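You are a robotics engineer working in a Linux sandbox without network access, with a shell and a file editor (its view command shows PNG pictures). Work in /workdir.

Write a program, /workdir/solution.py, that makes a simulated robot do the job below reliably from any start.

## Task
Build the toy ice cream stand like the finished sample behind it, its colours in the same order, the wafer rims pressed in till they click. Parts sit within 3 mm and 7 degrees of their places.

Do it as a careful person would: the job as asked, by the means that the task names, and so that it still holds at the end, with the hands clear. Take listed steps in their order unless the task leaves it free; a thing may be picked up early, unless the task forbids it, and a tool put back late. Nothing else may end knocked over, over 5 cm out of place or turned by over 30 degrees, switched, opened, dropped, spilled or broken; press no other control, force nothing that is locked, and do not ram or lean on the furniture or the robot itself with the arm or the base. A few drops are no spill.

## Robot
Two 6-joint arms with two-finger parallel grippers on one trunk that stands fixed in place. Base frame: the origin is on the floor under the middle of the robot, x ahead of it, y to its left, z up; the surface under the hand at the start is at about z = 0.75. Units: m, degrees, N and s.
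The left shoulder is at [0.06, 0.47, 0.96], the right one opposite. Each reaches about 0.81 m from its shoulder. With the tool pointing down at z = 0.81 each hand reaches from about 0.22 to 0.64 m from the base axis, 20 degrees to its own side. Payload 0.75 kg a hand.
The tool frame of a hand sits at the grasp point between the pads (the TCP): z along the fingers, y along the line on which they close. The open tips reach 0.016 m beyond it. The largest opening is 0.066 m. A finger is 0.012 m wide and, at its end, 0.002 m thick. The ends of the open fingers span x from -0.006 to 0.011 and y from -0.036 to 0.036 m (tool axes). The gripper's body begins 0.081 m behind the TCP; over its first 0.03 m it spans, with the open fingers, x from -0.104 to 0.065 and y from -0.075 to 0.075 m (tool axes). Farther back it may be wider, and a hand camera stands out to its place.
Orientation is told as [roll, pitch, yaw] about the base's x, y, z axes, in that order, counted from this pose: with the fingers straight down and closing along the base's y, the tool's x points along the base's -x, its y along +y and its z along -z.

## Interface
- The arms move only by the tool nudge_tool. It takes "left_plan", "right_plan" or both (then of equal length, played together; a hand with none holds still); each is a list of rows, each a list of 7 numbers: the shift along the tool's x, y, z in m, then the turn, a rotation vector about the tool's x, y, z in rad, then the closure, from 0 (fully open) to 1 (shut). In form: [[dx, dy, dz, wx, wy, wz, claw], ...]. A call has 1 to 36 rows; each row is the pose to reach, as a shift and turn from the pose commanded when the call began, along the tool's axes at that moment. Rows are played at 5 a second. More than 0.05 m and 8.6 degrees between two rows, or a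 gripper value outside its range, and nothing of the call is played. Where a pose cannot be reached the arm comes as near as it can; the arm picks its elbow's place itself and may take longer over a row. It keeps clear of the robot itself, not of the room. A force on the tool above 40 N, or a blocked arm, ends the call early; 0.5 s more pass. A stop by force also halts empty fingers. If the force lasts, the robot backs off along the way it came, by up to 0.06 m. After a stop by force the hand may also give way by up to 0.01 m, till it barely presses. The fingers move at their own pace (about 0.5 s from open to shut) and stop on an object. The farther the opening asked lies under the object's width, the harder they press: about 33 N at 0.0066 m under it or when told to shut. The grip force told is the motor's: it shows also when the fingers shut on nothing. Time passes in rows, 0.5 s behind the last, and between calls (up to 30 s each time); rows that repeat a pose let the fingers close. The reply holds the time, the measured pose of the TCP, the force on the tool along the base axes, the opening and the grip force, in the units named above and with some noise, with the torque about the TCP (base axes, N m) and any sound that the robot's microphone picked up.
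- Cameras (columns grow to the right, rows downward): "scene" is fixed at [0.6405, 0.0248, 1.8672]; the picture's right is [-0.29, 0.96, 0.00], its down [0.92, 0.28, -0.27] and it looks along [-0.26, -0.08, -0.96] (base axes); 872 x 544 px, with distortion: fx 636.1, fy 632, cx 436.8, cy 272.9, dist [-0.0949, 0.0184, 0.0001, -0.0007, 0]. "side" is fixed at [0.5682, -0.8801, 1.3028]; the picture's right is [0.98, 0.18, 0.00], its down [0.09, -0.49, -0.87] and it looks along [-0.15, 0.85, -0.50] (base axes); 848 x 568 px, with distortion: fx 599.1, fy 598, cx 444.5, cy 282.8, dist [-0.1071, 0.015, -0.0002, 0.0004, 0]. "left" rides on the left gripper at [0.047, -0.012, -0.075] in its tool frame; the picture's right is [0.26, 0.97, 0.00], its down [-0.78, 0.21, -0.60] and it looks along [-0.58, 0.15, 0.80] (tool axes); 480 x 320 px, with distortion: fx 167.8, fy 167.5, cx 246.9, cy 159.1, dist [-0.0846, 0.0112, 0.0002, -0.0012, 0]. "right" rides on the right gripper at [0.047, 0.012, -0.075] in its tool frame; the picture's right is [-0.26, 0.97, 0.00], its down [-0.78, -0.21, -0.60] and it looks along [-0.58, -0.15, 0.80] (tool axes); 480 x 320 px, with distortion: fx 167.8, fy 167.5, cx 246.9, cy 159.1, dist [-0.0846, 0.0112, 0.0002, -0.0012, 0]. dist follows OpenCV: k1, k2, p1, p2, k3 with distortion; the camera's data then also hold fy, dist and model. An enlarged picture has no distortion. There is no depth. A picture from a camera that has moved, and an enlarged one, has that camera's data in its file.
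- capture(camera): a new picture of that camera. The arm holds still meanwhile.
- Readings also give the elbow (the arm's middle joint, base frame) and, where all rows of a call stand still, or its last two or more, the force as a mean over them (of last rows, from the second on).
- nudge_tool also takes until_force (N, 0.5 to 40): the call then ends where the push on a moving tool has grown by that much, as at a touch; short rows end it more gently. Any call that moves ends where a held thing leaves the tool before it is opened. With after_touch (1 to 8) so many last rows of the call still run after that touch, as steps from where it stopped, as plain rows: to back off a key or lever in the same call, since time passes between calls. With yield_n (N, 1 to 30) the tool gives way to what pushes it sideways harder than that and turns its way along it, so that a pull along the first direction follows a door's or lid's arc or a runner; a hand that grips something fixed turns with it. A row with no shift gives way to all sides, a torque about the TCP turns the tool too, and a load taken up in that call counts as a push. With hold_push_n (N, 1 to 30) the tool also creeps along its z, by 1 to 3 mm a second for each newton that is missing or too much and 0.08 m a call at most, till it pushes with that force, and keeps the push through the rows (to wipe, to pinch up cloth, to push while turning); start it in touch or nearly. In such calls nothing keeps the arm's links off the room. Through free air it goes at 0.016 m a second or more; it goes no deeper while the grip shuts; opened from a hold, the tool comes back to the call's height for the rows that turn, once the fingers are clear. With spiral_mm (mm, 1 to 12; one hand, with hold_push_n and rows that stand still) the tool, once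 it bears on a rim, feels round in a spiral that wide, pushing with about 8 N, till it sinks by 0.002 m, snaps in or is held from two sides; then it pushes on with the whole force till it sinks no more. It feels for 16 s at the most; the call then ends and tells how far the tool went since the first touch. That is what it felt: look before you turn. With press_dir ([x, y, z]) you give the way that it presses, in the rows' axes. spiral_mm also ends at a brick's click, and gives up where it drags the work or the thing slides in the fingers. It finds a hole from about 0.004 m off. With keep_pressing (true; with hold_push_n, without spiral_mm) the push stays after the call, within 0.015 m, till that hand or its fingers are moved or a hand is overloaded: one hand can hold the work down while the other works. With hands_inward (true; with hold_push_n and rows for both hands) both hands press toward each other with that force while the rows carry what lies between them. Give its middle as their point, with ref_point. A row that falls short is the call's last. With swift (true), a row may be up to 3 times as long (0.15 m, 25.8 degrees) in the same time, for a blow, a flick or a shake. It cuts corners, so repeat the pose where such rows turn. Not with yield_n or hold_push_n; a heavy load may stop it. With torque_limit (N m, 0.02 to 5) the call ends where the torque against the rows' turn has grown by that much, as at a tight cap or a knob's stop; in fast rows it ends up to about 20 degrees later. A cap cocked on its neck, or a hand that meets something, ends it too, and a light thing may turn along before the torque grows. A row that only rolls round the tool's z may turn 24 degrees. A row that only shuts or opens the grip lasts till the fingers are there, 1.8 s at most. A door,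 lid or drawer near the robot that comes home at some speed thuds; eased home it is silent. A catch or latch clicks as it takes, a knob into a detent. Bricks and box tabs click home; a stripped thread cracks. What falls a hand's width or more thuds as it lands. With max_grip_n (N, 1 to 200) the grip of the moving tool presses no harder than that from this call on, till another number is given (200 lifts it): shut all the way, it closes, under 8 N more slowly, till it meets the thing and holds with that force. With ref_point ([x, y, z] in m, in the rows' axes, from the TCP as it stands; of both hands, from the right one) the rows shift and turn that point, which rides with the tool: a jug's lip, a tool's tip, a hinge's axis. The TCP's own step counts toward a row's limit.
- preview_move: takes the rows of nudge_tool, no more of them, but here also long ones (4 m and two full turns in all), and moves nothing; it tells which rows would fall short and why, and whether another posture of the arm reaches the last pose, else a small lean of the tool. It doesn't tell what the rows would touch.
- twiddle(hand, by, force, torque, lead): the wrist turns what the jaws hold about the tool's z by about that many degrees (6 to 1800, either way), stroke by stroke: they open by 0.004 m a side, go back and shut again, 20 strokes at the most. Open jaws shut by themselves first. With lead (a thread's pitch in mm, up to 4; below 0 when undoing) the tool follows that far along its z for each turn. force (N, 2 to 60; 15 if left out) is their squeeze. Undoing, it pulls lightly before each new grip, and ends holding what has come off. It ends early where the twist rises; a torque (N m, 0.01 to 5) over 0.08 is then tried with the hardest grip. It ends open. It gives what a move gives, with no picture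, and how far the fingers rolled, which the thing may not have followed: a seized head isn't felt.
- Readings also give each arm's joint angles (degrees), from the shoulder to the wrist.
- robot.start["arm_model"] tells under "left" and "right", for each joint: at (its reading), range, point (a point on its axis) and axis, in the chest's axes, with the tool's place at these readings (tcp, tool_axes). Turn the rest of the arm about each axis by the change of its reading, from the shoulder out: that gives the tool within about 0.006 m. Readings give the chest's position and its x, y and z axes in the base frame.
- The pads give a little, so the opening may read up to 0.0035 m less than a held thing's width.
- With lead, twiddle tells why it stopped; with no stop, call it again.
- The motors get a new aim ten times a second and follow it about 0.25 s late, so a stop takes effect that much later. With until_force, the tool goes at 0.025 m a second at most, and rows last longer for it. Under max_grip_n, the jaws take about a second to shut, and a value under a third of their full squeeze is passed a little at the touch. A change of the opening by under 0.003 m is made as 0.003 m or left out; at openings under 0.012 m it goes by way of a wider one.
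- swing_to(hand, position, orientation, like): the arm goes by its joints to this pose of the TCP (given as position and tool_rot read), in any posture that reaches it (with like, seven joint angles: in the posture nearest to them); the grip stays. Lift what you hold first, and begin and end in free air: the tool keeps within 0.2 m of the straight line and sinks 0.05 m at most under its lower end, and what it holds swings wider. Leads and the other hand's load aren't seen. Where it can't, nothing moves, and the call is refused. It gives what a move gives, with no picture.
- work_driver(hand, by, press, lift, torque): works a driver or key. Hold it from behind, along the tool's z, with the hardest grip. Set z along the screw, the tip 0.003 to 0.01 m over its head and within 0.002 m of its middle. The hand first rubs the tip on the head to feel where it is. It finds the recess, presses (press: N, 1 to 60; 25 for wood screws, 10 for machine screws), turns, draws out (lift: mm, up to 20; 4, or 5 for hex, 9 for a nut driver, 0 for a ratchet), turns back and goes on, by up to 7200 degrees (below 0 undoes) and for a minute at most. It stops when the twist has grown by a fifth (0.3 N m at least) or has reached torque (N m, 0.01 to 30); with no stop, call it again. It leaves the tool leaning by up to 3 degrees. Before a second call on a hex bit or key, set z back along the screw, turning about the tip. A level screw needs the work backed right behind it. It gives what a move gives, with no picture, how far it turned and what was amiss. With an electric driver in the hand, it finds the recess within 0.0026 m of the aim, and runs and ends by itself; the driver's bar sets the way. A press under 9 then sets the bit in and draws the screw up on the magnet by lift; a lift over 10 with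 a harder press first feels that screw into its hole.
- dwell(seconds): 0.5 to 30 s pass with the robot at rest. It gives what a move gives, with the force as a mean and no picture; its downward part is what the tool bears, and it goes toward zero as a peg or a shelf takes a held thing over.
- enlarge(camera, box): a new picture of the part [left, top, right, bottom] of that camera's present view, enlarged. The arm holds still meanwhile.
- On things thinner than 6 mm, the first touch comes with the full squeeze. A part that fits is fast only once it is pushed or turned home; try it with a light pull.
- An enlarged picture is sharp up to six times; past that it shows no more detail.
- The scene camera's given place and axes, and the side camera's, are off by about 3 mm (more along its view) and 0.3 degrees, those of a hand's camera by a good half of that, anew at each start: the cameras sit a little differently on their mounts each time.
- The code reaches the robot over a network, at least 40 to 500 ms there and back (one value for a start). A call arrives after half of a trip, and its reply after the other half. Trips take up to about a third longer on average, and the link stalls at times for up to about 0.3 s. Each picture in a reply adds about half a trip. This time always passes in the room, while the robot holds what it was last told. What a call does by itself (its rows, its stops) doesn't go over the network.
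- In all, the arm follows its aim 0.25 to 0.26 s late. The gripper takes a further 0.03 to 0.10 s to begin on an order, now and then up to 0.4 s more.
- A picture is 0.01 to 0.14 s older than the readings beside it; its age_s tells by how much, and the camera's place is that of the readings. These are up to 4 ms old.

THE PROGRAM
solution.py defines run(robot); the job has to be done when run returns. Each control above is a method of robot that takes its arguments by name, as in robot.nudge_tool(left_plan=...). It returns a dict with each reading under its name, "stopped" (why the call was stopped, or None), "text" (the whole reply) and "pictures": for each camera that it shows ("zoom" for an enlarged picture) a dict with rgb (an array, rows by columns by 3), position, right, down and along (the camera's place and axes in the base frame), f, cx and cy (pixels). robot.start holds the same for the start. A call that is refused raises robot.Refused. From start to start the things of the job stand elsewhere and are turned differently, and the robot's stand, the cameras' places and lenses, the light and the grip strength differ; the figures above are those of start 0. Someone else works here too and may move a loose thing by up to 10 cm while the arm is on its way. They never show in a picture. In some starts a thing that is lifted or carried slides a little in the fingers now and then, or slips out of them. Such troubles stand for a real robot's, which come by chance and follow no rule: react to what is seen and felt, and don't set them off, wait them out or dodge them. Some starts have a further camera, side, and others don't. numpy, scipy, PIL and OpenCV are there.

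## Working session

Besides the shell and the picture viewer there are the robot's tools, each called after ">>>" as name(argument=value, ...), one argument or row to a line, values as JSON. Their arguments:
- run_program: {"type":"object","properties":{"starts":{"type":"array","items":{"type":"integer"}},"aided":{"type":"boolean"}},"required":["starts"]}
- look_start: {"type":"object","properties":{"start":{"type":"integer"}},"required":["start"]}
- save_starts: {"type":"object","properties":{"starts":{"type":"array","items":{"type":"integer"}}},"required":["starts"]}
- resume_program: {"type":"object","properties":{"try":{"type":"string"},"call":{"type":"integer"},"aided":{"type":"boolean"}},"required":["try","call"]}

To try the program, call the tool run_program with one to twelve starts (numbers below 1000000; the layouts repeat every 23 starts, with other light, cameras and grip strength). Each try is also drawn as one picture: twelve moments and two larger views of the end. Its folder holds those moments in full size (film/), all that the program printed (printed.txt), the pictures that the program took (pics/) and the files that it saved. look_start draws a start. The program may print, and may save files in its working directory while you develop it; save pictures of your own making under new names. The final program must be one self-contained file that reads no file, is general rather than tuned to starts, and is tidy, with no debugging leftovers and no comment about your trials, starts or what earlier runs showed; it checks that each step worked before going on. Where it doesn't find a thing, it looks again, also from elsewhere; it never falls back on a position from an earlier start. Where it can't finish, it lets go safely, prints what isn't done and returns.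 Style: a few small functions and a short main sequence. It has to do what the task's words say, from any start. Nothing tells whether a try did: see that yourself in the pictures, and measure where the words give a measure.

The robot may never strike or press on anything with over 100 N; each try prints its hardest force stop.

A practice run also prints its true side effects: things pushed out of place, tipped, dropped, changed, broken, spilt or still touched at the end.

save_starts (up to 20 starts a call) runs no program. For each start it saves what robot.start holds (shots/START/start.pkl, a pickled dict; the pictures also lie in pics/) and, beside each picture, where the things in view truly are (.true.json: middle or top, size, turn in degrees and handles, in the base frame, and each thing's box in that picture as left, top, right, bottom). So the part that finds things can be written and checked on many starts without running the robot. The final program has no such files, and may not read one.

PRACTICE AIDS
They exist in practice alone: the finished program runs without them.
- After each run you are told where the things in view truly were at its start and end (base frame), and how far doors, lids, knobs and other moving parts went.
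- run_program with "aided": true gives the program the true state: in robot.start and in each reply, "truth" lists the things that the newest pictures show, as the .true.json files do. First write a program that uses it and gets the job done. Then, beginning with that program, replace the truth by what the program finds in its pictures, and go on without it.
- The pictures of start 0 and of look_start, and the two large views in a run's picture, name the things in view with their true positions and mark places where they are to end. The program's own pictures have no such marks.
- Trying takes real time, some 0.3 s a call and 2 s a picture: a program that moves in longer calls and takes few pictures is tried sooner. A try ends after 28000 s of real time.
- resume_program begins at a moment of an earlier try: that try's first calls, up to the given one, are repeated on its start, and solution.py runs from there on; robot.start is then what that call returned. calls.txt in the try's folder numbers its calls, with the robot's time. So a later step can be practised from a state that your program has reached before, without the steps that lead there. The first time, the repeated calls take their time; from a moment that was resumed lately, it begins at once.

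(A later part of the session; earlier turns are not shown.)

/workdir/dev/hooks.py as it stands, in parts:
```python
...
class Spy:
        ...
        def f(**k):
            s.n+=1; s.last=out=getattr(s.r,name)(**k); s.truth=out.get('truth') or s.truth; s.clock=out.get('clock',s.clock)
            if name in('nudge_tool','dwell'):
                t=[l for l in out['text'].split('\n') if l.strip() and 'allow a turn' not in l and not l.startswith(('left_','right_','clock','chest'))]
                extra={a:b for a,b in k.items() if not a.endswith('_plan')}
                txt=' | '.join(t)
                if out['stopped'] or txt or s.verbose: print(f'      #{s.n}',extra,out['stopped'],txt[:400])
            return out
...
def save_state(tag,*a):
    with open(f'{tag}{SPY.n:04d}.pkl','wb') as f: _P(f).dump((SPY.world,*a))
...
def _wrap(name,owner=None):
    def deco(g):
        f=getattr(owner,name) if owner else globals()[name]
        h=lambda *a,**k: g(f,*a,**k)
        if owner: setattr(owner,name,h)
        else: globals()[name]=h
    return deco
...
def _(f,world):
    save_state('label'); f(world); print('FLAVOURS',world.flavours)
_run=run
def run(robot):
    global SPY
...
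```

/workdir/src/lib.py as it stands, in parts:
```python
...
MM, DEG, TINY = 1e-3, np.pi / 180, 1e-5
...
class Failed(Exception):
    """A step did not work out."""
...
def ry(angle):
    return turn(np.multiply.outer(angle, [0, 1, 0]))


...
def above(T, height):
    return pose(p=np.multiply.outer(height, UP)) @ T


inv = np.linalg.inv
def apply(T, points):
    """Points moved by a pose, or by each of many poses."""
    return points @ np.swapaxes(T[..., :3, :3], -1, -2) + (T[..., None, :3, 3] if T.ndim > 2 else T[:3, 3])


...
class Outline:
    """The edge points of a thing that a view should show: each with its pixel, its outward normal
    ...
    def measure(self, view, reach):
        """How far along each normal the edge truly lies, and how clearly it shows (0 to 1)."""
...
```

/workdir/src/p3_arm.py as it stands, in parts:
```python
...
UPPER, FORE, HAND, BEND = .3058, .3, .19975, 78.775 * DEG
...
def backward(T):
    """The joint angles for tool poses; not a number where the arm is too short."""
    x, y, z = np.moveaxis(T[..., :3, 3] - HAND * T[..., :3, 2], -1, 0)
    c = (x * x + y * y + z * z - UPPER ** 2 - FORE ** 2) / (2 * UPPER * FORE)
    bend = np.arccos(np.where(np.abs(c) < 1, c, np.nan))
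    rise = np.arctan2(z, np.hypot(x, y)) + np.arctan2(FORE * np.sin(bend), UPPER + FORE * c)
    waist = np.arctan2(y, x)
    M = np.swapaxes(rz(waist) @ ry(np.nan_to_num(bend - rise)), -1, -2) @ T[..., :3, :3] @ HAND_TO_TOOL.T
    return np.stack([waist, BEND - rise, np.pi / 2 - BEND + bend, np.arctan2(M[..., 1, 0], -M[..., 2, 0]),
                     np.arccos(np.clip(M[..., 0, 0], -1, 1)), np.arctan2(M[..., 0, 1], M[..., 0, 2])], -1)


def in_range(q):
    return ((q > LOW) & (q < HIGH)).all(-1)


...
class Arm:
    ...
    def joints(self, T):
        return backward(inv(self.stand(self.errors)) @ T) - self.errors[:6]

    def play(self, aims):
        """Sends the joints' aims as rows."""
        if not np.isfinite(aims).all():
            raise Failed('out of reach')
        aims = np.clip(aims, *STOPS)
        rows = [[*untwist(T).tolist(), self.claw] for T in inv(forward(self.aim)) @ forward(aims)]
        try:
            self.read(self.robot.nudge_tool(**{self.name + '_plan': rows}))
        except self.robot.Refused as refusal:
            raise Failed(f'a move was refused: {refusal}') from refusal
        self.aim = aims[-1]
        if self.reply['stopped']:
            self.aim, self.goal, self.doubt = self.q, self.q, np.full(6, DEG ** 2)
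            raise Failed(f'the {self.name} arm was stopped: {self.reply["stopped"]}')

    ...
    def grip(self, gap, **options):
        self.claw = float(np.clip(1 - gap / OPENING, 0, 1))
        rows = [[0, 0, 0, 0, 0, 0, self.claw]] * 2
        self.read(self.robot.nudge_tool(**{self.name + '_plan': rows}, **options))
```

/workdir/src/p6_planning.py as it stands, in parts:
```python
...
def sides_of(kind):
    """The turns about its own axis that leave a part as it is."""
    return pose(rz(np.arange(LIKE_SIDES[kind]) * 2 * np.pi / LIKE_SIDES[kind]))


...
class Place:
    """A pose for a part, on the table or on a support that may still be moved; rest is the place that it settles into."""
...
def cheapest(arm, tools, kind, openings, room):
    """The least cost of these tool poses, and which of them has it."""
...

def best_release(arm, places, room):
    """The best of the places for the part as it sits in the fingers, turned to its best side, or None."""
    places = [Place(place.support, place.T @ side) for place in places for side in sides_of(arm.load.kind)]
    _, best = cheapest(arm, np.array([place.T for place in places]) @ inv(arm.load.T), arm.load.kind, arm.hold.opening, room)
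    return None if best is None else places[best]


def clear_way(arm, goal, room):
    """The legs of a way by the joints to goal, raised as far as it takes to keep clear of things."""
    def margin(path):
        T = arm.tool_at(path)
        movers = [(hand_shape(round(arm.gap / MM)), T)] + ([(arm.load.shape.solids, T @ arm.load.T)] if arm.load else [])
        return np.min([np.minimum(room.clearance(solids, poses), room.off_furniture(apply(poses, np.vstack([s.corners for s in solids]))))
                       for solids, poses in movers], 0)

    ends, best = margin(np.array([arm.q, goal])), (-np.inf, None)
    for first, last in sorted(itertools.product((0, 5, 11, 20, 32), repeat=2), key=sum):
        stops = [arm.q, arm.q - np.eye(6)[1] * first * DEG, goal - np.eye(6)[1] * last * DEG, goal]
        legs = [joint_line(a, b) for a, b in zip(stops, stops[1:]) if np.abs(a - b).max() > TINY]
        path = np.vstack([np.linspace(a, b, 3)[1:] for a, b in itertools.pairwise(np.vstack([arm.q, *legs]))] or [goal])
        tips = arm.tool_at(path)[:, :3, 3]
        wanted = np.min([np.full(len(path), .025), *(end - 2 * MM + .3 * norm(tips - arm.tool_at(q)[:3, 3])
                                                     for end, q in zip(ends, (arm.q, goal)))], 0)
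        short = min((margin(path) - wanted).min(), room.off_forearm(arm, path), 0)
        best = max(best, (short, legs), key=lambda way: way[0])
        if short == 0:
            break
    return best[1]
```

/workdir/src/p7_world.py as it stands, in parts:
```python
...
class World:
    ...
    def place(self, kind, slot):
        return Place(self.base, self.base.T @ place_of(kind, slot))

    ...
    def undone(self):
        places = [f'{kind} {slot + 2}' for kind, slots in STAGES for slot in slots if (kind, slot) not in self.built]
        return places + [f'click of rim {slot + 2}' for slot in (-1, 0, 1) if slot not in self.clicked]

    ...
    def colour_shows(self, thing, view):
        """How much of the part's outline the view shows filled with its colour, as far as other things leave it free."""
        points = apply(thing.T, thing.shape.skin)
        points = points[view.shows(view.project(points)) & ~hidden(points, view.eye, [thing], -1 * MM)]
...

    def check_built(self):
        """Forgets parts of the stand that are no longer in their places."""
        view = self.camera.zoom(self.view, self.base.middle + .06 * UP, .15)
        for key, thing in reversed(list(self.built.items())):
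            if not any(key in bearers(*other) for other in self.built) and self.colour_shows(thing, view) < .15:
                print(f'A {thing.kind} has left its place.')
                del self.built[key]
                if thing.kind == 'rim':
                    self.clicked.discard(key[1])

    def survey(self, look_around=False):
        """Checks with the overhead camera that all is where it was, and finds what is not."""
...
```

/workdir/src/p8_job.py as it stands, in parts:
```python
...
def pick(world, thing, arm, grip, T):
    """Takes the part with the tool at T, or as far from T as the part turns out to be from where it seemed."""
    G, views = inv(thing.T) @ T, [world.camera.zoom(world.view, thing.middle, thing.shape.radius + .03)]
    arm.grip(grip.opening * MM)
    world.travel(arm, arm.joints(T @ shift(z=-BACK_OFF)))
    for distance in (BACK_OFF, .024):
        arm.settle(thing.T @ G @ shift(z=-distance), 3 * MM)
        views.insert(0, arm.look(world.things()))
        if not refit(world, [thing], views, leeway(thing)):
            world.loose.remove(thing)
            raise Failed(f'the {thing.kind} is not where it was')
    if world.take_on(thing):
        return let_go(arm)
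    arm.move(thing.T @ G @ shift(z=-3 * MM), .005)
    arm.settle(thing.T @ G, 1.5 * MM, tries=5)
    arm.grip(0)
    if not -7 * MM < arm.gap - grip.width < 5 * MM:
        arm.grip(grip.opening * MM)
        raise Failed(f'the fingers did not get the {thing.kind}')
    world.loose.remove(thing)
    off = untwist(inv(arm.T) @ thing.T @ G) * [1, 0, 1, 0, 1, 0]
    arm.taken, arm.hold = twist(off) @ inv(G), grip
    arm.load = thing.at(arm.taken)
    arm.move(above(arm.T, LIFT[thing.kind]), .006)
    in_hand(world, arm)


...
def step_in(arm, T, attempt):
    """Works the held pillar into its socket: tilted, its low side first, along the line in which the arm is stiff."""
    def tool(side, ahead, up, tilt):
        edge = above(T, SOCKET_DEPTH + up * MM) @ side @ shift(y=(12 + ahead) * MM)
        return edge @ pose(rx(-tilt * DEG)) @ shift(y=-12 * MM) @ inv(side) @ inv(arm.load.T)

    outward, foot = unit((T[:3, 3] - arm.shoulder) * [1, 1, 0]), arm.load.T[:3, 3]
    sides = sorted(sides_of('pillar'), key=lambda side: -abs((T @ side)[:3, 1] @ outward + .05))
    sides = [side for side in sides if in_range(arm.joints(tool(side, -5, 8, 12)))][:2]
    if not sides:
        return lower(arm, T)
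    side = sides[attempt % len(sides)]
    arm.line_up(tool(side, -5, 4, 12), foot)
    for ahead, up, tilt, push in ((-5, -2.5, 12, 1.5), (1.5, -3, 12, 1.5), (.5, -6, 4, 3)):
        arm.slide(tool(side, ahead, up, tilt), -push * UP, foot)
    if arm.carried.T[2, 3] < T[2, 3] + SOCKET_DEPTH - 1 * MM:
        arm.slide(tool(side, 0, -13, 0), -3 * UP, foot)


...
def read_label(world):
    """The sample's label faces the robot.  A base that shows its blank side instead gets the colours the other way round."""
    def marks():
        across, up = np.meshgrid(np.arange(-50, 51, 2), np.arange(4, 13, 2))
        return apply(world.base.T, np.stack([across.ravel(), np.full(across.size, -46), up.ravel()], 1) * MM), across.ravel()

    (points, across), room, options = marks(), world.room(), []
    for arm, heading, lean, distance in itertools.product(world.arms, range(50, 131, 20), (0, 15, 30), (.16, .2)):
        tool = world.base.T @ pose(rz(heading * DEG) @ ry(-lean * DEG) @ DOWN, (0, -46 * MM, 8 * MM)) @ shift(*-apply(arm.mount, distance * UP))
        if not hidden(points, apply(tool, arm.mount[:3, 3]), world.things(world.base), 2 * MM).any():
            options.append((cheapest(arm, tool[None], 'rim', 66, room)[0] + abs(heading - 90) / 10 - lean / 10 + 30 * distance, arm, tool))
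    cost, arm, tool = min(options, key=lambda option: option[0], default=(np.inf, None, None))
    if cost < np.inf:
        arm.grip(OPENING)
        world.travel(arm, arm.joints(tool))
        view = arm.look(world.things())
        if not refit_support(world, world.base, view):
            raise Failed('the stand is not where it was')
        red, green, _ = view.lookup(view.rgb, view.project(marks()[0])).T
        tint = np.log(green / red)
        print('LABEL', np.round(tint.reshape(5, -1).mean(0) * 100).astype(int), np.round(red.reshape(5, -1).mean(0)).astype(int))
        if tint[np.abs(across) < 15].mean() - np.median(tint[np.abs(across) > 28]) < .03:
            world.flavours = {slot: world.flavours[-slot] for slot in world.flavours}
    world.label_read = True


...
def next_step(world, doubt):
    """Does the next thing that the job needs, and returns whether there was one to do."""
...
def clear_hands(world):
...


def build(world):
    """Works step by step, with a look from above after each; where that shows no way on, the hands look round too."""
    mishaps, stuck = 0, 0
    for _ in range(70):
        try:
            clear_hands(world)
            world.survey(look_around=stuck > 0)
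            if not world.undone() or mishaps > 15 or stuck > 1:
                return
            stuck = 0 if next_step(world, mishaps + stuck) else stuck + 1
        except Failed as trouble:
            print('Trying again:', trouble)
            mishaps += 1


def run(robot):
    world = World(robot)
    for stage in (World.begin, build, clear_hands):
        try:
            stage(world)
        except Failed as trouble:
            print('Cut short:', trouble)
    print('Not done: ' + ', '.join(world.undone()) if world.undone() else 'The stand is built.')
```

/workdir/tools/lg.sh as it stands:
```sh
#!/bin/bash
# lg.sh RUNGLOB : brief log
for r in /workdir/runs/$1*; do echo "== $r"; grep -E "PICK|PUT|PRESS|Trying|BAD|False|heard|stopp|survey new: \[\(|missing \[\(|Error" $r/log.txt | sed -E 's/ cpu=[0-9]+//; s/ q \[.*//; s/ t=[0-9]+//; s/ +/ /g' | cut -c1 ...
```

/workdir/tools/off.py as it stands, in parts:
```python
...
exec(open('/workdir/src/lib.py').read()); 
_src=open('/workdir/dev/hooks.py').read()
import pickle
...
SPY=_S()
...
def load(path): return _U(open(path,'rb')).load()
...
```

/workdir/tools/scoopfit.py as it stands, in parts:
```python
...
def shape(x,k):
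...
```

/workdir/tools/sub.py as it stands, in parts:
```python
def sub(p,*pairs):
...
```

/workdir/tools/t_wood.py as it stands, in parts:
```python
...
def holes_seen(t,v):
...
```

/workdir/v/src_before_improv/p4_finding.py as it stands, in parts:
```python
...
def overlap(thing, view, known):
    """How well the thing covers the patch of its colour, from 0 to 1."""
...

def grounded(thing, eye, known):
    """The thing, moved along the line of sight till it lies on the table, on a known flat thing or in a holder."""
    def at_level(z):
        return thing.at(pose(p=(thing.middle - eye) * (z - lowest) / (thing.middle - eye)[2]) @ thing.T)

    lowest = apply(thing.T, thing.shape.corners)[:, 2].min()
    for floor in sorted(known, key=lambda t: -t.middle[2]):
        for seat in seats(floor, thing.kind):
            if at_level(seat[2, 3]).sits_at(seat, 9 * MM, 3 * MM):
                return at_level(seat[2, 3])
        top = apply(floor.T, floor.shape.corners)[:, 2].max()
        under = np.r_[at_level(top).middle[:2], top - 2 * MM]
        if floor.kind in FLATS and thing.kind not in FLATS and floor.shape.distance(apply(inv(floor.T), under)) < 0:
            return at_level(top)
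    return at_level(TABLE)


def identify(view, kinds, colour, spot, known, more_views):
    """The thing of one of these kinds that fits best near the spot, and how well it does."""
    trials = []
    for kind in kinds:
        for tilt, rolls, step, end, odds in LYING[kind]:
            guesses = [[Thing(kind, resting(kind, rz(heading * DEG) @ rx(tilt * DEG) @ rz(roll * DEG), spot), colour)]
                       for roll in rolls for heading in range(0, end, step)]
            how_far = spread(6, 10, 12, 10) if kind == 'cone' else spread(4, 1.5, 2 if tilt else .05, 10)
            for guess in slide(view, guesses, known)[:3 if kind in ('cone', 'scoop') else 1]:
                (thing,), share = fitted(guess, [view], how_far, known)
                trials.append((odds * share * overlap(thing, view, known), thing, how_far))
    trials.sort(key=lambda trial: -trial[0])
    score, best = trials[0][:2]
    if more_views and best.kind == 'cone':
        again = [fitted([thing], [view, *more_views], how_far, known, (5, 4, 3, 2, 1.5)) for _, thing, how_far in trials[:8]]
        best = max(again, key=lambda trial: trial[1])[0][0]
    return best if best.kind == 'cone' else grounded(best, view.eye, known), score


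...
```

```bash
cd /workdir && cat > /tmp/e1.py <<'EOF'
import sys; sys.path.insert(0,'tools')
from sub import sub
sub('src/p3_arm.py',
 ('"""The joint angles for tool poses; not a number where the arm is too short."""','"""The joint angles for tool poses; where the arm is too short, it is stretched out toward them."""'),
 ('bend = np.arccos(np.where(np.abs(c) < 1, c, np.nan))\n    rise = np.arctan2(z, np.hypot(x, y)) + np.arctan2(FORE * np.sin(bend), UPPER + FORE * c)',
  'bend = np.arccos(np.clip(c, -1, 1))\n    rise = np.arctan2(z, np.hypot(x, y)) + np.arctan2(FORE * np.sin(bend), UPPER + FORE * np.cos(bend))'),
 ('ry(np.nan_to_num(bend - rise))','ry(bend - rise)'),
 ("""        if not np.isfinite(aims).all():
            raise Failed('out of reach')
""",""))
sub('src/p4_finding.py',
 ('def grounded(', '''def holes_seen(thing, view):
    """The share of the edges of its holes that the view shows in place."""
    line = Outline(thing, view)
    offsets, clear = line.measure(view, 2)
    x, y, z = np.abs(apply(inv(thing.T), line.points)).T
    inner = (x < 95 * MM) & (y < 22 * MM) & (z > thing.shape.corners[:, 2].max() - 1 * MM)
    return ((clear > .1) & (np.abs(offsets) < 1.5) & inner).sum() / max(inner.sum(), 15)


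def grounded('''),
 ("""                trials.append((odds * share * overlap(thing, view, known), thing, how_far))
""","""                score = odds * share * overlap(thing, view, known)
                trials.append((max(score, holes_seen(thing, view)) if kind == 'rack' else score, thing, how_far))
"""))
sub('src/p6_planning.py',
 (('def best_release','def clear_way'),'''def best_release(arm, places, room):
    """The best of the places for the part as it sits in the fingers, turned to its best side, or None.
    If need be, a place on the table is raised a little."""
    for rise in (0, 4 * MM, 9 * MM, 20 * MM)[:1 if places[0].support else None]:
        turned = [Place(place.support, above(place.T, rise) @ side) for place in places for side in sides_of(arm.load.kind)]
        _, best = cheapest(arm, np.array([place.T for place in turned]) @ inv(arm.load.T), arm.load.kind, arm.hold.opening, room)
        if best is not None:
            return turned[best]
    return None


'''))
sub('src/p7_world.py',('self.colour_shows(thing, view) < .15','self.colour_shows(thing, view) < .3'))
sub('src/p8_job.py',
 ("    if not -7 * MM < arm.gap - grip.width < 5 * MM:","    if not max(grip.width - (14 if thing.kind == 'cone' else 7) * MM, 5 * MM) < arm.gap < grip.width + 5 * MM:"),
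 ("""    sides = [side for side in sides if in_range(arm.joints(tool(side, -5, 8, 12)))][:2]
""","""    reach = [arm.joints(np.array([tool(side, -5, 8, 12), tool(side, 1.5, -3, 12)])) for side in sides]
    sides = [side for side, q in zip(sides, reach) if in_range(q).all() and q[:, 2].min() > 38 * DEG][:2]
"""),
 ("""        print('LABEL', np.round(tint.reshape(5, -1).mean(0) * 100).astype(int), np.round(red.reshape(5, -1).mean(0)).astype(int))
""",""),
 ("np.median(tint[np.abs(across) > 28]) < .03","np.median(tint[np.abs(across) > 28]) < .06"),
 (('def build(world)','def run('),'''def build(world):
    """Works step by step, with a look from above after each; where that shows no way on, the hands look round too."""
    mishaps, stuck = 0, 0
    for _ in range(70):
        try:
            clear_hands(world)
            world.survey(look_around=stuck > 0)
            if not world.undone():
                return
            stuck = 0 if next_step(world, mishaps + stuck) else stuck + 1
        except Failed as trouble:
            print('Trying again:', trouble)
            mishaps += 1
        if mishaps > 15 or stuck > 2:
            return


'''))
sub('dev/hooks.py',("    save_state('label'); f(world); print('FLAVOURS',world.flavours)",
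"    save_state('label'); a=dict(world.flavours); f(world); print('FLAVOURS',world.flavours,'A reversed' if a!=world.flavours else '')"),
("_run=run\n","""@_wrap('grip',Arm)
def _(f,arm,gap,**k):
    f(arm,gap,**k)
    if gap==0: print(f'   #{SPY.n} shut %.1f'%(arm.gap*1000))
_run=run
"""))
EOF
python /tmp/e1.py && python tools/build.py x dev/hooks.py && export OMP_NUM_THREADS=1 OPENBLAS_NUM_THREADS=1 && time python tools/t_begin.py 2>&1 | cut -c1-200
```

```text
Still running in the background as job /tmp/bash_jobs.1000/43c1fabcd38f (pid 15102).
```

```bash
cat /tmp/bash_jobs.1000/43c1fabcd38f/stdout /tmp/bash_jobs.1000/43c1fabcd38f/stderr; cd /workdir
```

```text
010_start46 56s scale 0.09% med 0.5 pi gr pu missing [] 
010_start47 52s scale 0.15% med 0.4 pi gr pu missing [] 
010_start48 52s scale -0.02% med 0.5 pi gr pu missing [] 
010_start49 52s scale 0.08% med 0.7 pi gr pu missing [] 
010_start50 50s scale -0.10% med 0.5 pi gr pu missing [] 
010_start51 48s scale 0.04% med 0.6 pi gr pu missing [] 
010_start52 55s scale 0.16% med 0.6 pi gr pu missing [] 
010_start53 48s scale -0.00% med 0.6 pi gr pu missing [] 
010_start54 53s scale 0.00% med 0.5 pi gr pu missing [] 
010_start55 53s scale -0.00% med 0.6 pi gr pu missing [] 
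010_start56 50s scale 0.06% med 0.5 pi gr pu missing [] 
010_start57 56s scale 0.02% med 0.4 pi gr pu missing [] 
024_start0 47s scale 0.01% med 0.5 pi gr pu missing [] 
024_start1 46s scale 0.09% med 0.5 pi gr pu missing [] 
024_start12 46s scale 0.05% med 0.5 pi gr pu missing [] cone[ 0.2  0.8 -1.9]t72-1
024_start13 47s scale 0.02% med 0.5 pi gr pu missing [] 
025_start14 41s scale 0.06% med 0.5 pi gr pu missing [] 
025_start15 43s scale -0.07% med 0.5 pi gr pu missing [] 
025_start17 41s scale 0.03% med 0.5 pi gr pu missing [] 
025_start18 40s scale -0.03% med 0.5 pi gr pu missing [] 
026_start39 34s scale 0.04% med 0.5 pi gr pu missing [] 
026_start42 37s scale 0.05% med 0.5 pi gr pu missing [] 
026_start43 37s scale 0.04% med 0.5 pi gr pu missing [] 
026_start44 38s scale -0.11% med 0.5 pi gr pu missing [] 
026_start45 33s scale -0.01% med 0.5 pi gr pu missing [] 

real	9m46.178s
user	18m50.379s
sys	0m4.089s
```

>>> run_program(
  starts=[8,7,0,2],
  aided=true,
)

```text
start 8: the program ran to its end; ended at 1061 s after 609 calls; force stops 0; side effects: none; picture: runs/031_start8/film.png
truly, at the start (base frame, m): stand base middle [0.572, 0.17, 0.758], turned 86.0 degrees; cone deck middle [0.417, 0.135, 0.755], turned -80.0 degrees; stand pillar middle [0.261, 0.166, 0.79], turned 5.0 degrees; stand pillar middle [0.318, -0.127, 0.79], turned 16.0 degrees; wafer cone middle [0.608, 0.594, 0.762], turned 94.0 degrees; ice cream scoop middle [0.44, -0.067, 0.776], turned -162.0 degrees; wafer cone middle [0.402, 0.303, 0.762], turned 47.0 degrees; ice cream scoop middle [0.643, -0.105, 0.776], turned 4.0 degrees; wafer cone middle [0.333, 0.221, 0.762], turned -177.0 degrees; ice cream scoop middle [0.634, -0.261, 0.776], turned 38.0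 degrees; wafer rim middle [0.314, 0.467, 0.758], turned -99.0 degrees; wafer rim middle [0.41, 0.48, 0.758], turned -68.0 degrees; wafer rim middle [0.341, 0.371, 0.758], turned -45.0 degrees; wooden cone stand middle [0.537, 0.45, 0.783], turned -90.0 degrees; peg board middle [0.537, -0.15, 0.759], turned -90.0 degrees; approved sample middle [0.752, 0.15, 0.846], turned -90.0 degrees
truly, at the end (base frame, m): stand base middle [0.571, 0.171, 0.758], turned 86.0 degrees; cone deck middle [0.572, 0.171, 0.823], turned 86.0 degrees; stand pillar middle [0.578, 0.279, 0.794], turned -94.0 degrees; stand pillar middle [0.564, 0.063, 0.794], turned 26.0 degrees; wafer cone middle [0.567, 0.103, 0.811], turned 86.0 degrees; ice cream scoop middle [0.568, 0.102, 0.867], turned -124.0 degrees; wafer cone middle [0.576, 0.239, 0.811], turned 86.0 degrees; ice cream scoop middle [0.572, 0.17, 0.867], turned -65.0 degrees; wafer cone middle [0.572, 0.171, 0.811], turned -34.0 degrees; ice cream scoop middle [0.577, 0.238, 0.866], turned 102.0 degrees; wafer rim middle [0.572, 0.171, 0.846], turned 27.0 degrees; wafer rim middle [0.576, 0.239, 0.846], turned -94.0 degrees; wafer rim middle [0.567, 0.103, 0.846], turned 87.0 degrees; wheel axle middle [0.307, -0.69, 0.772], turned -86.0 degrees; crocodile tail middle [0.324, -0.5, 0.77], turned -94.0 degrees; crocodile back middle [0.427, -0.49, 0.768], turned -88.0 degrees
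Trying again: the cone does not sit in its place
The stand is built.
END calls 609 clock 1058.0 cpu 106

start 7: the program ran to its end; ended at 1354 s after 728 calls; force stops 0; side effects: none; picture: runs/031_start7/film.png
truly, at the start (base frame, m): stand base middle [0.457, 0.1, 0.758], turned -90.0 degrees; cone deck middle [0.303, 0.129, 0.755], turned -87.0 degrees; stand pillar middle [0.559, 0.224, 0.79], turned 106.0 degrees; stand pillar middle [0.55, -0.045, 0.79], turned 178.0 degrees; wafer cone middle [0.428, 0.174, 0.778], turned 11.0 degrees; ice cream scoop middle [0.355, -0.234, 0.776], turned 108.0 degrees; wafer cone middle [0.199, 0.181, 0.785], turned -46.0 degrees; ice cream scoop middle [0.335, -0.34, 0.776], turned -66.0 degrees; wafer cone middle [0.594, 0.045, 0.762], turned -145.0 degrees; ice cream scoop middle [0.38, -0.085, 0.776], turned -138.0 degrees; wafer rim middle [0.387, 0.496, 0.758], turned -57.0 degrees; wafer rim middle [0.335, 0.4, 0.758], turned -89.0 degrees; wafer rim middle [0.389, 0.29, 0.758], turned -90.0 degrees; wooden cone stand middle [0.487, 0.4, 0.783], turned -90.0 degrees; crocodile head middle [0.473, -0.55, 0.768], turned -85.0 degrees; crocodile back middle [0.377, -0.54, 0.768], turned -88.0 degrees
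truly, at the end (base frame, m): stand base middle [0.456, 0.096, 0.758], turned -91.0 degrees; cone deck middle [0.457, 0.095, 0.823], turned 89.0 degrees; stand pillar middle [0.458, 0.204, 0.794], turned -91.0 degrees; stand pillar middle [0.455, -0.012, 0.794], turned -151.0 degrees; wafer cone middle [0.456, 0.027, 0.811], turned -151.0 degrees; ice cream scoop middle [0.457, 0.164, 0.867], turned 140.0 degrees; wafer cone middle [0.458, 0.163, 0.811], turned -91.0 degrees; ice cream scoop middle [0.457, 0.096, 0.867], turned 6.0 degrees; wafer cone middle [0.457, 0.095, 0.811], turned -91.0 degrees; ice cream scoop middle [0.455, 0.027, 0.867], turned 120.0 degrees; wafer rim middle [0.458, 0.163, 0.846], turned 89.0 degrees; wafer rim middle [0.457, 0.095, 0.846], turned 29.0 degrees; wafer rim middle [0.456, 0.027, 0.846], turned -31.0 degrees; crocodile tail middle [0.274, -0.55, 0.77], turned -94.0 degrees; crocodile back middle [0.377, -0.54, 0.768], turned -88.0 degrees; wheel axle middle [0.257, -0.74, 0.772], turned -86.0 degrees
Trying again: the left arm was stopped: stopped in row 5 (left hand): the held thing left the tool; the commanded pose is now the measured one
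Trying again: the cone does not sit in the fingers as it should
Trying again: the cone is not where it was
Trying again: the scoop is not where it was
Trying again: the scoop does not go in
The stand is built.
END calls 728 clock 1351.5 cpu 181

start 0: the program ran to its end; ended at 962 s after 576 calls; force stops 0; side effects: none; picture: runs/031_start0/film.png
truly, at the start (base frame, m): stand base middle [0.456, 0.017, 0.758], turned -91.0 degrees; cone deck middle [0.304, 0.002, 0.755], turned -100.0 degrees; stand pillar middle [0.29, -0.254, 0.79], turned -143.0 degrees; stand pillar middle [0.566, -0.04, 0.79], turned 23.0 degrees; wafer cone middle [0.455, 0.173, 0.762], turned -136.0 degrees; ice cream scoop middle [0.624, -0.232, 0.776], turned 83.0 degrees; wafer cone middle [0.317, 0.335, 0.762], turned -141.0 degrees; ice cream scoop middle [0.385, -0.234, 0.776], turned 8.0 degrees; wafer cone middle [0.417, 0.389, 0.762], turned -21.0 degrees; ice cream scoop middle [0.598, -0.411, 0.776], turned -85.0 degrees; wafer rim middle [0.376, 0.404, 0.758], turned -98.0 degrees; wafer rim middle [0.381, 0.318, 0.758], turned -85.0 degrees; wafer rim middle [0.348, 0.232, 0.758], turned -69.0 degrees; wooden cone stand middle [0.491, 0.316, 0.783], turned -91.0 degrees; peg board middle [0.487, -0.3, 0.759], turned -90.0 degrees
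truly, at the end (base frame, m): stand base middle [0.456, 0.016, 0.758], turned -91.0 degrees; cone deck middle [0.456, 0.016, 0.823], turned -91.0 degrees; stand pillar middle [0.454, -0.092, 0.794], turned 149.0 degrees; stand pillar middle [0.459, 0.124, 0.794], turned 89.0 degrees; wafer cone middle [0.456, 0.016, 0.811], turned 29.0 degrees; ice cream scoop middle [0.458, 0.083, 0.867], turned 35.0 degrees; wafer cone middle [0.455, -0.053, 0.811], turned 89.0 degrees; ice cream scoop middle [0.456, 0.016, 0.867], turned 103.0 degrees; wafer cone middle [0.458, 0.084, 0.811], turned 149.0 degrees; ice cream scoop middle [0.455, -0.053, 0.867], turned -37.0 degrees; wafer rim middle [0.458, 0.084, 0.846], turned 29.0 degrees; wafer rim middle [0.456, 0.016, 0.846], turned -150.0 degrees; wafer rim middle [0.455, -0.052, 0.846], turned -151.0 degrees; crocodile tail middle [0.274, -0.65, 0.77], turned -94.0 degrees; crocodile back middle [0.377, -0.64, 0.768], turned -88.0 degrees; end cap middle [0.408, 0.735, 0.76], turned -90.0 degrees
The stand is built.
END calls 576 clock 959.7 cpu 123

start 2: the program ran to its end; ended at 988 s after 601 calls; force stops 0; side effects: none; picture: runs/031_start2/film.png
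truly, at the start (base frame, m): stand base middle [0.527, -0.072, 0.758], turned -81.0 degrees; cone deck middle [0.322, -0.121, 0.755], turned -66.0 degrees; stand pillar middle [0.709, -0.233, 0.79], turned 97.0 degrees; stand pillar middle [0.438, -0.272, 0.79], turned 161.0 degrees; wafer cone middle [0.335, 0.219, 0.762], turned 5.0 degrees; ice cream scoop middle [0.617, -0.316, 0.776], turned -10.0 degrees; wafer cone middle [0.385, -0.038, 0.762], turned -175.0 degrees; ice cream scoop middle [0.292, -0.385, 0.776], turned 99.0 degrees; wafer cone middle [0.522, 0.18, 0.762], turned 31.0 degrees; ice cream scoop middle [0.64, -0.445, 0.776], turned -110.0 degrees; wafer rim middle [0.394, 0.343, 0.758], turned -90.0 degrees; wafer rim middle [0.504, 0.285, 0.758], turned -104.0 degrees; wafer rim middle [0.486, 0.155, 0.758], turned -71.0 degrees; wooden cone stand middle [0.598, 0.238, 0.783], turned -91.0 degrees; peg board middle [0.537, -0.35, 0.759], turned -90.0 degrees
truly, at the end (base frame, m): stand base middle [0.525, -0.073, 0.758], turned -81.0 degrees; cone deck middle [0.526, -0.073, 0.823], turned -81.0 degrees; stand pillar middle [0.509, 0.033, 0.794], turned 99.0 degrees; stand pillar middle [0.542, -0.18, 0.794], turned 99.0 degrees; wafer cone middle [0.516, -0.006, 0.811], turned -141.0 degrees; ice cream scoop middle [0.516, -0.006, 0.867], turned 33.0 degrees; wafer cone middle [0.526, -0.073, 0.811], turned 39.0 degrees; ice cream scoop middle [0.527, -0.074, 0.867], turned -16.0 degrees; wafer cone middle [0.537, -0.14, 0.811], turned 39.0 degrees; ice cream scoop middle [0.537, -0.141, 0.867], turned -31.0 degrees; wafer rim middle [0.516, -0.006, 0.846], turned 159.0 degrees; wafer rim middle [0.537, -0.14, 0.846], turned -82.0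 degrees; wafer rim middle [0.526, -0.073, 0.846], turned -141.0 degrees; crocodile tail middle [0.324, -0.7, 0.77], turned -94.0 degrees; crocodile back middle [0.427, -0.69, 0.768], turned -88.0 degrees; end cap middle [0.458, 0.685, 0.76], turned -90.0 degrees
Trying again: the rim is not where it was
The stand is built.
END calls 601 clock 986.8 cpu 129
```

```bash
cd /workdir; tools/lg.sh 031_start8 | grep -v "^#.*PUT base" | cut -c1-150; grep FLAV runs/031_*/log.txt; ls runs/029_start8 runs/029_start8/*
```

```text
== /workdir/runs/031_start8
#64 PICK pillar red [ 315.9 -126. 790. ] tilt 0 left usual [ 0 48 0 0 9 -30] w 23.8 tool 30
#98 PICK pillar red [259.5 166.9 790. ] tilt 0 left usual [ 0 48 0 0 9 0] w 23.8 tool 0
#128 PICK deck teal [415.4 135.7 754.9] tilt 0 left usual [ 0. 5. 0. 0. 0.5 20. ] w 55.8 tool 20
 #151 refit base [-0. 0. 0.][0. 0. 0.] share 0.00 BAD ERR[-0.2 -0.7 -0.1] 0.0 -0.1
 #161 refit base [-0. -0. 0.][-0. -0. 0.] share 0.28 BAD ERR[-0.9 0.1 -0.1] 0.0 -0.0
 #167 refit base [-0. -0. 0.][-0. -0. 0.] share 0.27 BAD ERR[-0.9 0.1 -0.1] 0.0 -0.0
#169 PICK cone brown [606.6 594.5 762.4] tilt 71 left usual [ 0 69 30 0 10 -80] w 54.0 tool 9
#185 PUT None [483. 151. 750.8]
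#205 PICK cone brown [400. 304. 761.2] tilt 72 left usual [ 0 69 30 0 10 -50] w 54.0 tool 22
 sits_at False [ 4.1 5.6 -2.1][ -1.1 -0.4 119.7]
Trying again: the cone does not sit in its place
 #235 survey new: [('cone', [573.0, 240.0, 811.0], 1)] missing []
#235 PICK cone brown [330.9 221.2 761.2] tilt 72 left usual [ 0 69 30 0 10 30] w 54.0 tool 42
#263 PICK cone brown [453.7 153.8 761.7] tilt 72 left usual [ 0 69 30 0 10 -40] w 54.0 tool 32
#292 PICK cone brown [573. 240.2 810.7] tilt 1 left usual [ 0 69 0 0 10 10] w 47.5 tool 10
#303 PICK rim tan [339.3 371.8 758.5] tilt 0 left usual [ 0. 12.7 0. 0. 8. -20. ] w 50.9 tool 20
#332 PRESS 1
 #342 {} None heard: snap
#356 PICK rim tan [312.2 467.3 758.5] tilt 0 left usual [ 0. 12.7 0. 0. 8. -20. ] w 50.9 tool 20
#384 PRESS 0
 #394 {} None heard: snap
#400 PICK rim tan [408.2 481.1 758.5] tilt 0 left usual [ 0. 12.7 0. 0. 8. 10. ] w 50.9 tool 10
#431 PRESS -1
 #443 {} None heard: snap
#449 PICK scoop green [ 641. -104.5 775.8] tilt 0 right usual [ 0 26 0 0 7 -30] w 48.0 tool 30
#464 PUT None [329.6 -49.4 750. ]
#483 PICK scoop purple [ 632.7 -260.3 775.8] tilt 0 right usual [ 0 26 0 0 7 -10] w 48.5 tool 10
#497 PUT None [290.4 51.3 750. ]
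#516 PICK scoop pink [438. -65.8 775.8] tilt 0 left usual [ 0 26 0 0 7 -30] w 48.0 tool 30
#546 PICK scoop green [332.2 -49.7 776.3] tilt 0 left usual [ 0 26 0 0 7 -20] w 48.5 tool 20
#580 PICK scoop purple [292.9 47.6 776.2] tilt 1 left usual [ 0 26 0 0 7 10] w 48.0 tool 11
      TRUE base [0.571, 0.171, 0.758] 86.0 de(0,-1,73;0,0) pi(108,1,44;0,0) pi(-108,-1,44;0,0) co(-68,-1,61;0,0) sc(-69,-2,117;-30,0) co(68,-0,61;0,0)
runs/031_start0/log.txt:FLAVOURS {-1: 'pink', 0: 'green', 1: 'purple'} 
runs/031_start2/log.txt:FLAVOURS {-1: 'pink', 0: 'green', 1: 'purple'} 
runs/031_start7/log.txt:FLAVOURS {-1: 'pink', 0: 'green', 1: 'purple'} 
runs/031_start8/log.txt:FLAVOURS {-1: 'purple', 0: 'green', 1: 'pink'} A reversed
runs/029_start8:
pics

runs/029_start8/pics:
000_left.json
000_left.png
000_right.json
000_right.png
000_scene.json
000_scene.png
000_side.json
000_side.png
```

```bash
cd /workdir && tools/lg.sh 031_start7 | grep -v "^#.*PUT base"| cut -c1-150; tools/lg.sh 031_start2 | grep -B3 -A3 Trying
```

```text
== /workdir/runs/031_start7
#64 PICK cone brown [428.9 175.2 777.3] tilt 72 left usual [ 0 69 30 0 10 70] w 54.0 tool 2
 sits_at False [ 10.5 -20.8 -38. ][-48.4 -59.7 -69.7]
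#75 PUT None [610. 418.3 750.8]
#94 PICK pillar red [551. -43.3 790. ] tilt 0 right usual [ 0 48 0 0 9 20] w 23.8 tool 20
#131 PICK pillar red [560.6 224.9 790. ] tilt 0 left usual [ 0 48 0 0 9 0] w 23.8 tool 0
#164 PICK deck teal [304.1 130.1 755.1] tilt 0 left usual [0. 5. 0. 0. 3.5 0. ] w 55.8 tool 0
 #180 refit base [-0. 0. -0.][-0. -0. 0.] share 0.00 BAD ERR[ 0.2 -0.3 -0.2] 0.0 0.3
#195 PICK cone brown [200.1 182.3 785.5] tilt 180 left usual [ 0 45 30 0 7 -140] w 41.6 tool 40
 #206 {} stopped in row 5 (left hand): the held thing left the tool; the commanded pose is now the measured one stopped in row 5 (
Trying again: the left arm was stopped: stopped in row 5 (left hand): the held thing left the tool; the commanded pose is now the 
 #215 survey new: [('cone', [196.0, 219.0, 786.0], 180)] missing []
#215 PICK cone brown [195.7 219.3 785.5] tilt 180 left usual [ 0 45 30 0 7 130] w 41.6 tool 50
#226 PUT None [290. 467.7 790.9]
#242 PICK cone brown [595.2 46.4 761. ] tilt 71 left usual [ 0 45 30 0 7 -110] w 41.6 tool 39
#254 PUT None [290. 234.2 750.8]
Trying again: the cone does not sit in the fingers as it should
 #272 survey new: [('cone', [328.0, 147.0, 760.0], 71)] missing []
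#272 PICK cone brown [283.7 504.1 776.1] tilt 114 left usual [ 0 25 30 0 5 -80] w 25.7 tool 36
 #276 refit cone [0. 0. 0.][-0. 0. -0.] share 0.00 BAD ERR[-1.6 1.1 14.2] 41.6 - !!
Trying again: the cone is not where it was
 #284 survey new: [('cone', [285.0, 504.0, 760.0], 72)] missing []
#284 PICK cone brown [328.1 147.4 759.9] tilt 71 left usual [ 0 69 30 0 10 -70] w 54.0 tool 1
#312 PICK cone brown [608.4 449.2 761.5] tilt 72 left usual [ 0 69 30 0 10 -30] w 54.0 tool 42
#342 PICK cone brown [284.8 503.7 759.7] tilt 72 left usual [ 0 69 30 0 10 -30] w 54.0 tool 42
#371 PICK rim tan [389.7 291.2 758.5] tilt 0 left usual [ 0. 12.7 0. 0. 5. -10. ] w 50.9 tool 10
#400 PRESS 1
 #411 {} None heard: snap
#426 PICK rim tan [388.4 497. 758.5] tilt 0 left usual [ 0. 12.7 0. 0. 8. 0. ] w 50.9 tool 0
#454 PRESS -1
 #462 {} None heard: snap
#468 PICK rim tan [336.3 401.2 758.5] tilt 0 left usual [ 0. 12.7 0. 0. 8. 0. ] w 50.9 tool 0
#500 PRESS 0
 #511 {} None heard: snap
#517 PICK scoop pink [ 356.5 -232.4 775.8] tilt 0 right usual [ 0 26 0 0 7 0] w 48.0 tool 0
 #521 {} None heard: thud
 #522 refit scoop [-0. -0. -0.][ 0. -0. 0.] share 0.00 BAD ERR[ 19.7 106.4 0. ] 0.0 - !!
Trying again: the scoop is not where it was
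 #528 survey new: [('scoop', [205.0, -191.0, 776.0], 0)] missing []
#528 PICK scoop pink [ 204.9 -191.3 775.8] tilt 0 right usual [ 0 26 0 0 7 30] w 48.0 tool 30
#539 PUT None [290.5 151.3 750. ]
#559 PICK scoop green [ 336.5 -338.9 775.8] tilt 0 right usual [ 0 26 0 0 7 -40] w 48.0 tool 40
#590 PICK scoop purple [381.9 -83.9 775.8] tilt 0 right usual [ 0 26 0 0 7 30] w 48.0 tool 30
#623 PICK scoop pink [288.3 149.5 777.4] tilt 1 left usual [ 0 26 0 0 7 0] w 48.0 tool 1
 sits_at False [ 1.3 -0.3 13.1][-1.2 -1.1 0.4]
 sits_at False [ 0. -1.3 11.9][-0.6 -1.3 -0.7]
 sits_at False [ 1. 1. 12.5][-1. -1. 0.6]
 sits_at False [-0.1 -0.6 12.2][-0.7 -1.4 -0.9]
Trying again: the scoop does not go in
 #698 survey new: [('scoop', [325.0, 274.0, 774.0], 110)] missing []
#698 PICK scoop pink [325. 274.3 773.9] tilt 110 left usual [ 0 26 0 0 7 60] w 48.5 tool 50
      TRUE base [0.456, 0.096, 0.758] -91.0 de(1,1,73;0,0) pi(-108,0,44;0,0) pi(108,1,44;0,0) co(69,1,61;0,0) sc(-68,-0,117;-9,0) co(-67,1,61;0,0) sc(
#291 PUT base [ 533.2 -136.7 775.9]
#309 PICK rim tan [482.7 158.1 758.5] tilt 0 left usual [ 0. 12.7 0. 0. 8. -10. ] w 50.9 tool 10
 #316 refit rim [-0. 0. 0.][ 0. -0. 0.] share 0.00 BAD ERR[ 3.8 -52.6 0.7] 0.0 -0.7 !!
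Trying again: the rim is not where it was
 #324 survey new: [('rim', [478.0, 211.0, 759.0], 0)] missing []
#324 PICK rim tan [500.3 288. 758.5] tilt 0 left usual [ 0. 12.7 0. 0. 8. 10. ] w 50.9 tool 10
#336 PUT None [290. 3.6 750. ]
```

View /workdir/runs/029_start8/pics/000_scene.png

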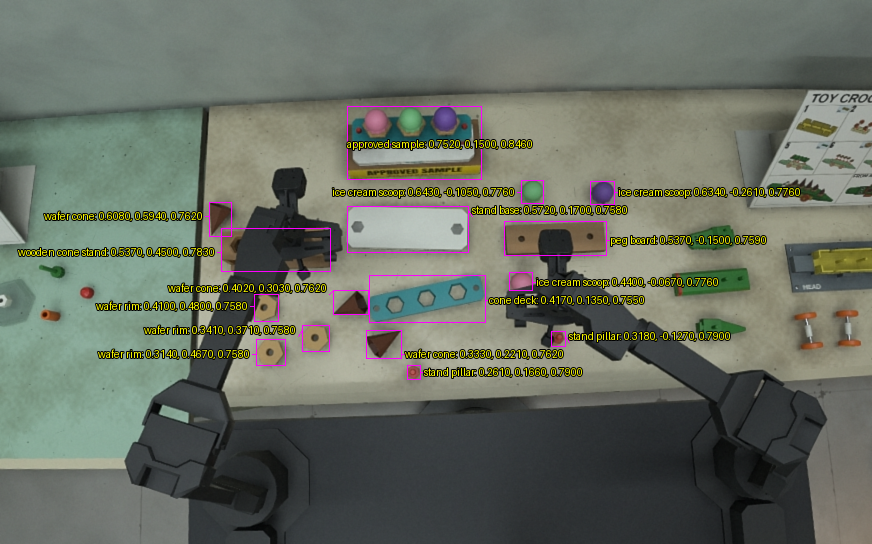

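```bash
cd /workdir && sed -n '/^#195/,/^#284/p' runs/031_start7/log.txt | cut -c1-190 | grep -v TRUE
```

```text
#195 t=351 cpu=65 PICK cone brown [200.1 182.3 785.5] tilt 180 left usual [   0   45   30    0    7 -140] w 41.6 tool 40 q [-50.6  36.6 103.1 -23.7  74.5 -21.9]
   #200 refit cone [-0.   0.1 -2. ][ 0.1 -0.  -0. ] share 0.98   ERR[-0.4  0.3 -1.4] -0.2 -
   #202 refit cone [ 0.1  0.5 -0.2][-0.4  0.   0.1] share 0.96   ERR[-0.4  0.6 -1.5] -0.5 -
   #205 shut 31.1
      #206 {} stopped in row 5 (left hand): the held thing left the tool; the commanded pose is now the measured one stopped in row 5 (left hand): the held thing left the tool; the commanded
Trying again: the left arm was stopped: stopped in row 5 (left hand): the held thing left the tool; the commanded pose is now the measured one
      shows deck 0.81
   #215 survey new: [('cone', [196.0, 219.0, 786.0], 180)] missing []
#215 t=390 cpu=79 PICK cone brown [195.7 219.3 785.5] tilt 180 left usual [  0  45  30   0   7 130] w 41.6 tool 50 q [-38.   34.1 116.5 -37.9  70.9 157.5]
   #219 refit cone [ 0.  -0.1 -0.9][ 0.1 -0.  -0. ] share 1.00   ERR[ 3.3 25.3 -0.2] -0.3 - !!
   #221 refit cone [ 1.7 -0.1  0.2][0.  1.4 0.1] share 0.88   ERR[ 4.2 25.2 -0. ] -1.3 - !!
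   #224 shut 36.2
   #226 in_hand gap 22.9/41.6 [13.1 -0.3 -3.4][ 2.3 -1.3  1.2] share 0.92 FAR ERR[ 0.3 -0.1 -0.7] -2.0 -
#226 PUT None [290.  467.7 790.9]
   #229 in_hand gap 22.7/41.6 [ 0.2 -0.2 -0.2][ 0.6 -0.   0.8] share 0.86  ERR[ 1.1  0.4 -0.5] 3.2 -
   #229 lower q [-16.8  -2.7 145.3  32.7  47.2  46.6] tool 25
      #230 at [-0.2  1.  19.9][-0.1  0.4 -0.2] F [ 1.1 -1.2  1.4]
      #231 at [ 0.8  0.3 20.1][ 0.1 -0.2  0. ] F [ 2.   1.3 -1.6]
      #232 at [-2.4  1.1 -2.4][0.2 0.4 0.1] F [ 0.8 -1.   2.5]
   #233 in_hand gap 22.5/41.6 [ 0.3  0.1 -0.1][-0.1  0.1 -0.2] share 0.85  ERR[ 1.6  0.5 -0.9] 2.8 -
   sits_at True [-2.1  0.4 -2. ][0.2 0.3 0.2]
   #240 refit cone [-6.4  4.3  1.2][ -9.2 -12.    0.4] share 0.70 FAR  ERR[-1.6  1.1 14.2] 41.6 - !!
      shows deck 0.81
   #242 survey new: [] missing []
#242 t=450 cpu=88 PICK cone brown [595.2  46.4 761. ] tilt 71 left usual [   0   45   30    0    7 -110] w 41.6 tool 39 q [-35.3  60.9  53.2 -24.   29.3  35.1]
   #246 refit cone [-0.2  0.1  0.4][-0.2  0.3 -0.1] share 0.81   ERR[-0.4  0.1 -0.5] -0.5 -
   #249 refit cone [0.2 0.2 0.4][-0.5  0.8 -0.4] share 0.83   ERR[-0.3  0.3 -0.2] -0.5 -
   #252 shut 29.7
   #254 in_hand gap 29.5/41.6 [-13.1   0.2   4.1][-1.  -5.4  0.2] share 0.98 FAR ERR[ 3.  -3.4 -2.1] -5.0 - !!
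#254 PUT None [290.  234.2 750.8]
   #257 in_hand gap 29.5/41.6 [ 0.  0. -0.][-0. -0.  0.] share 0.17  ERR[ 1.2 -4.9 -2. ] -5.3 - !!
Trying again: the cone does not sit in the fingers as it should
   #260 lower q [ -65.3   29.2   97.9   32.6   66.8 -128.5] tool 33
      #261 at [-0.6  0.7 19.2][ 0.3  0.  -0.1] F [-1.2  0.8  2.4]
      #262 at [-0.6 -0.7 -2.1][ 0.1  0.3 -0.3] F [-2.3  4.4  1.1]
      shows deck 0.81
   #272 survey new: [('cone', [328.0, 147.0, 760.0], 71)] missing []
#272 t=509 cpu=97 PICK cone brown [283.7 504.1 776.1] tilt 114 left usual [  0  25  30   0   5 -80] w 25.7 tool 36 q [ 39.   14.8 146.6 -51.   43.9  -5.3]
   #276 refit cone [0. 0. 0.][-0.  0. -0.] share 0.00  BAD ERR[-1.6  1.1 14.2] 41.6 - !!
Trying again: the cone is not where it was
      shows deck 0.81
   #284 survey new: [('cone', [285.0, 504.0, 760.0], 72)] missing []
#284 t=531 cpu=101 PICK cone brown [328.1 147.4 759.9] tilt 71 left usual [  0  69  30   0  10 -70] w 54.0 tool 1 q [-45.1  30.1 104.5  -3.9  44.4 -90. ]
```

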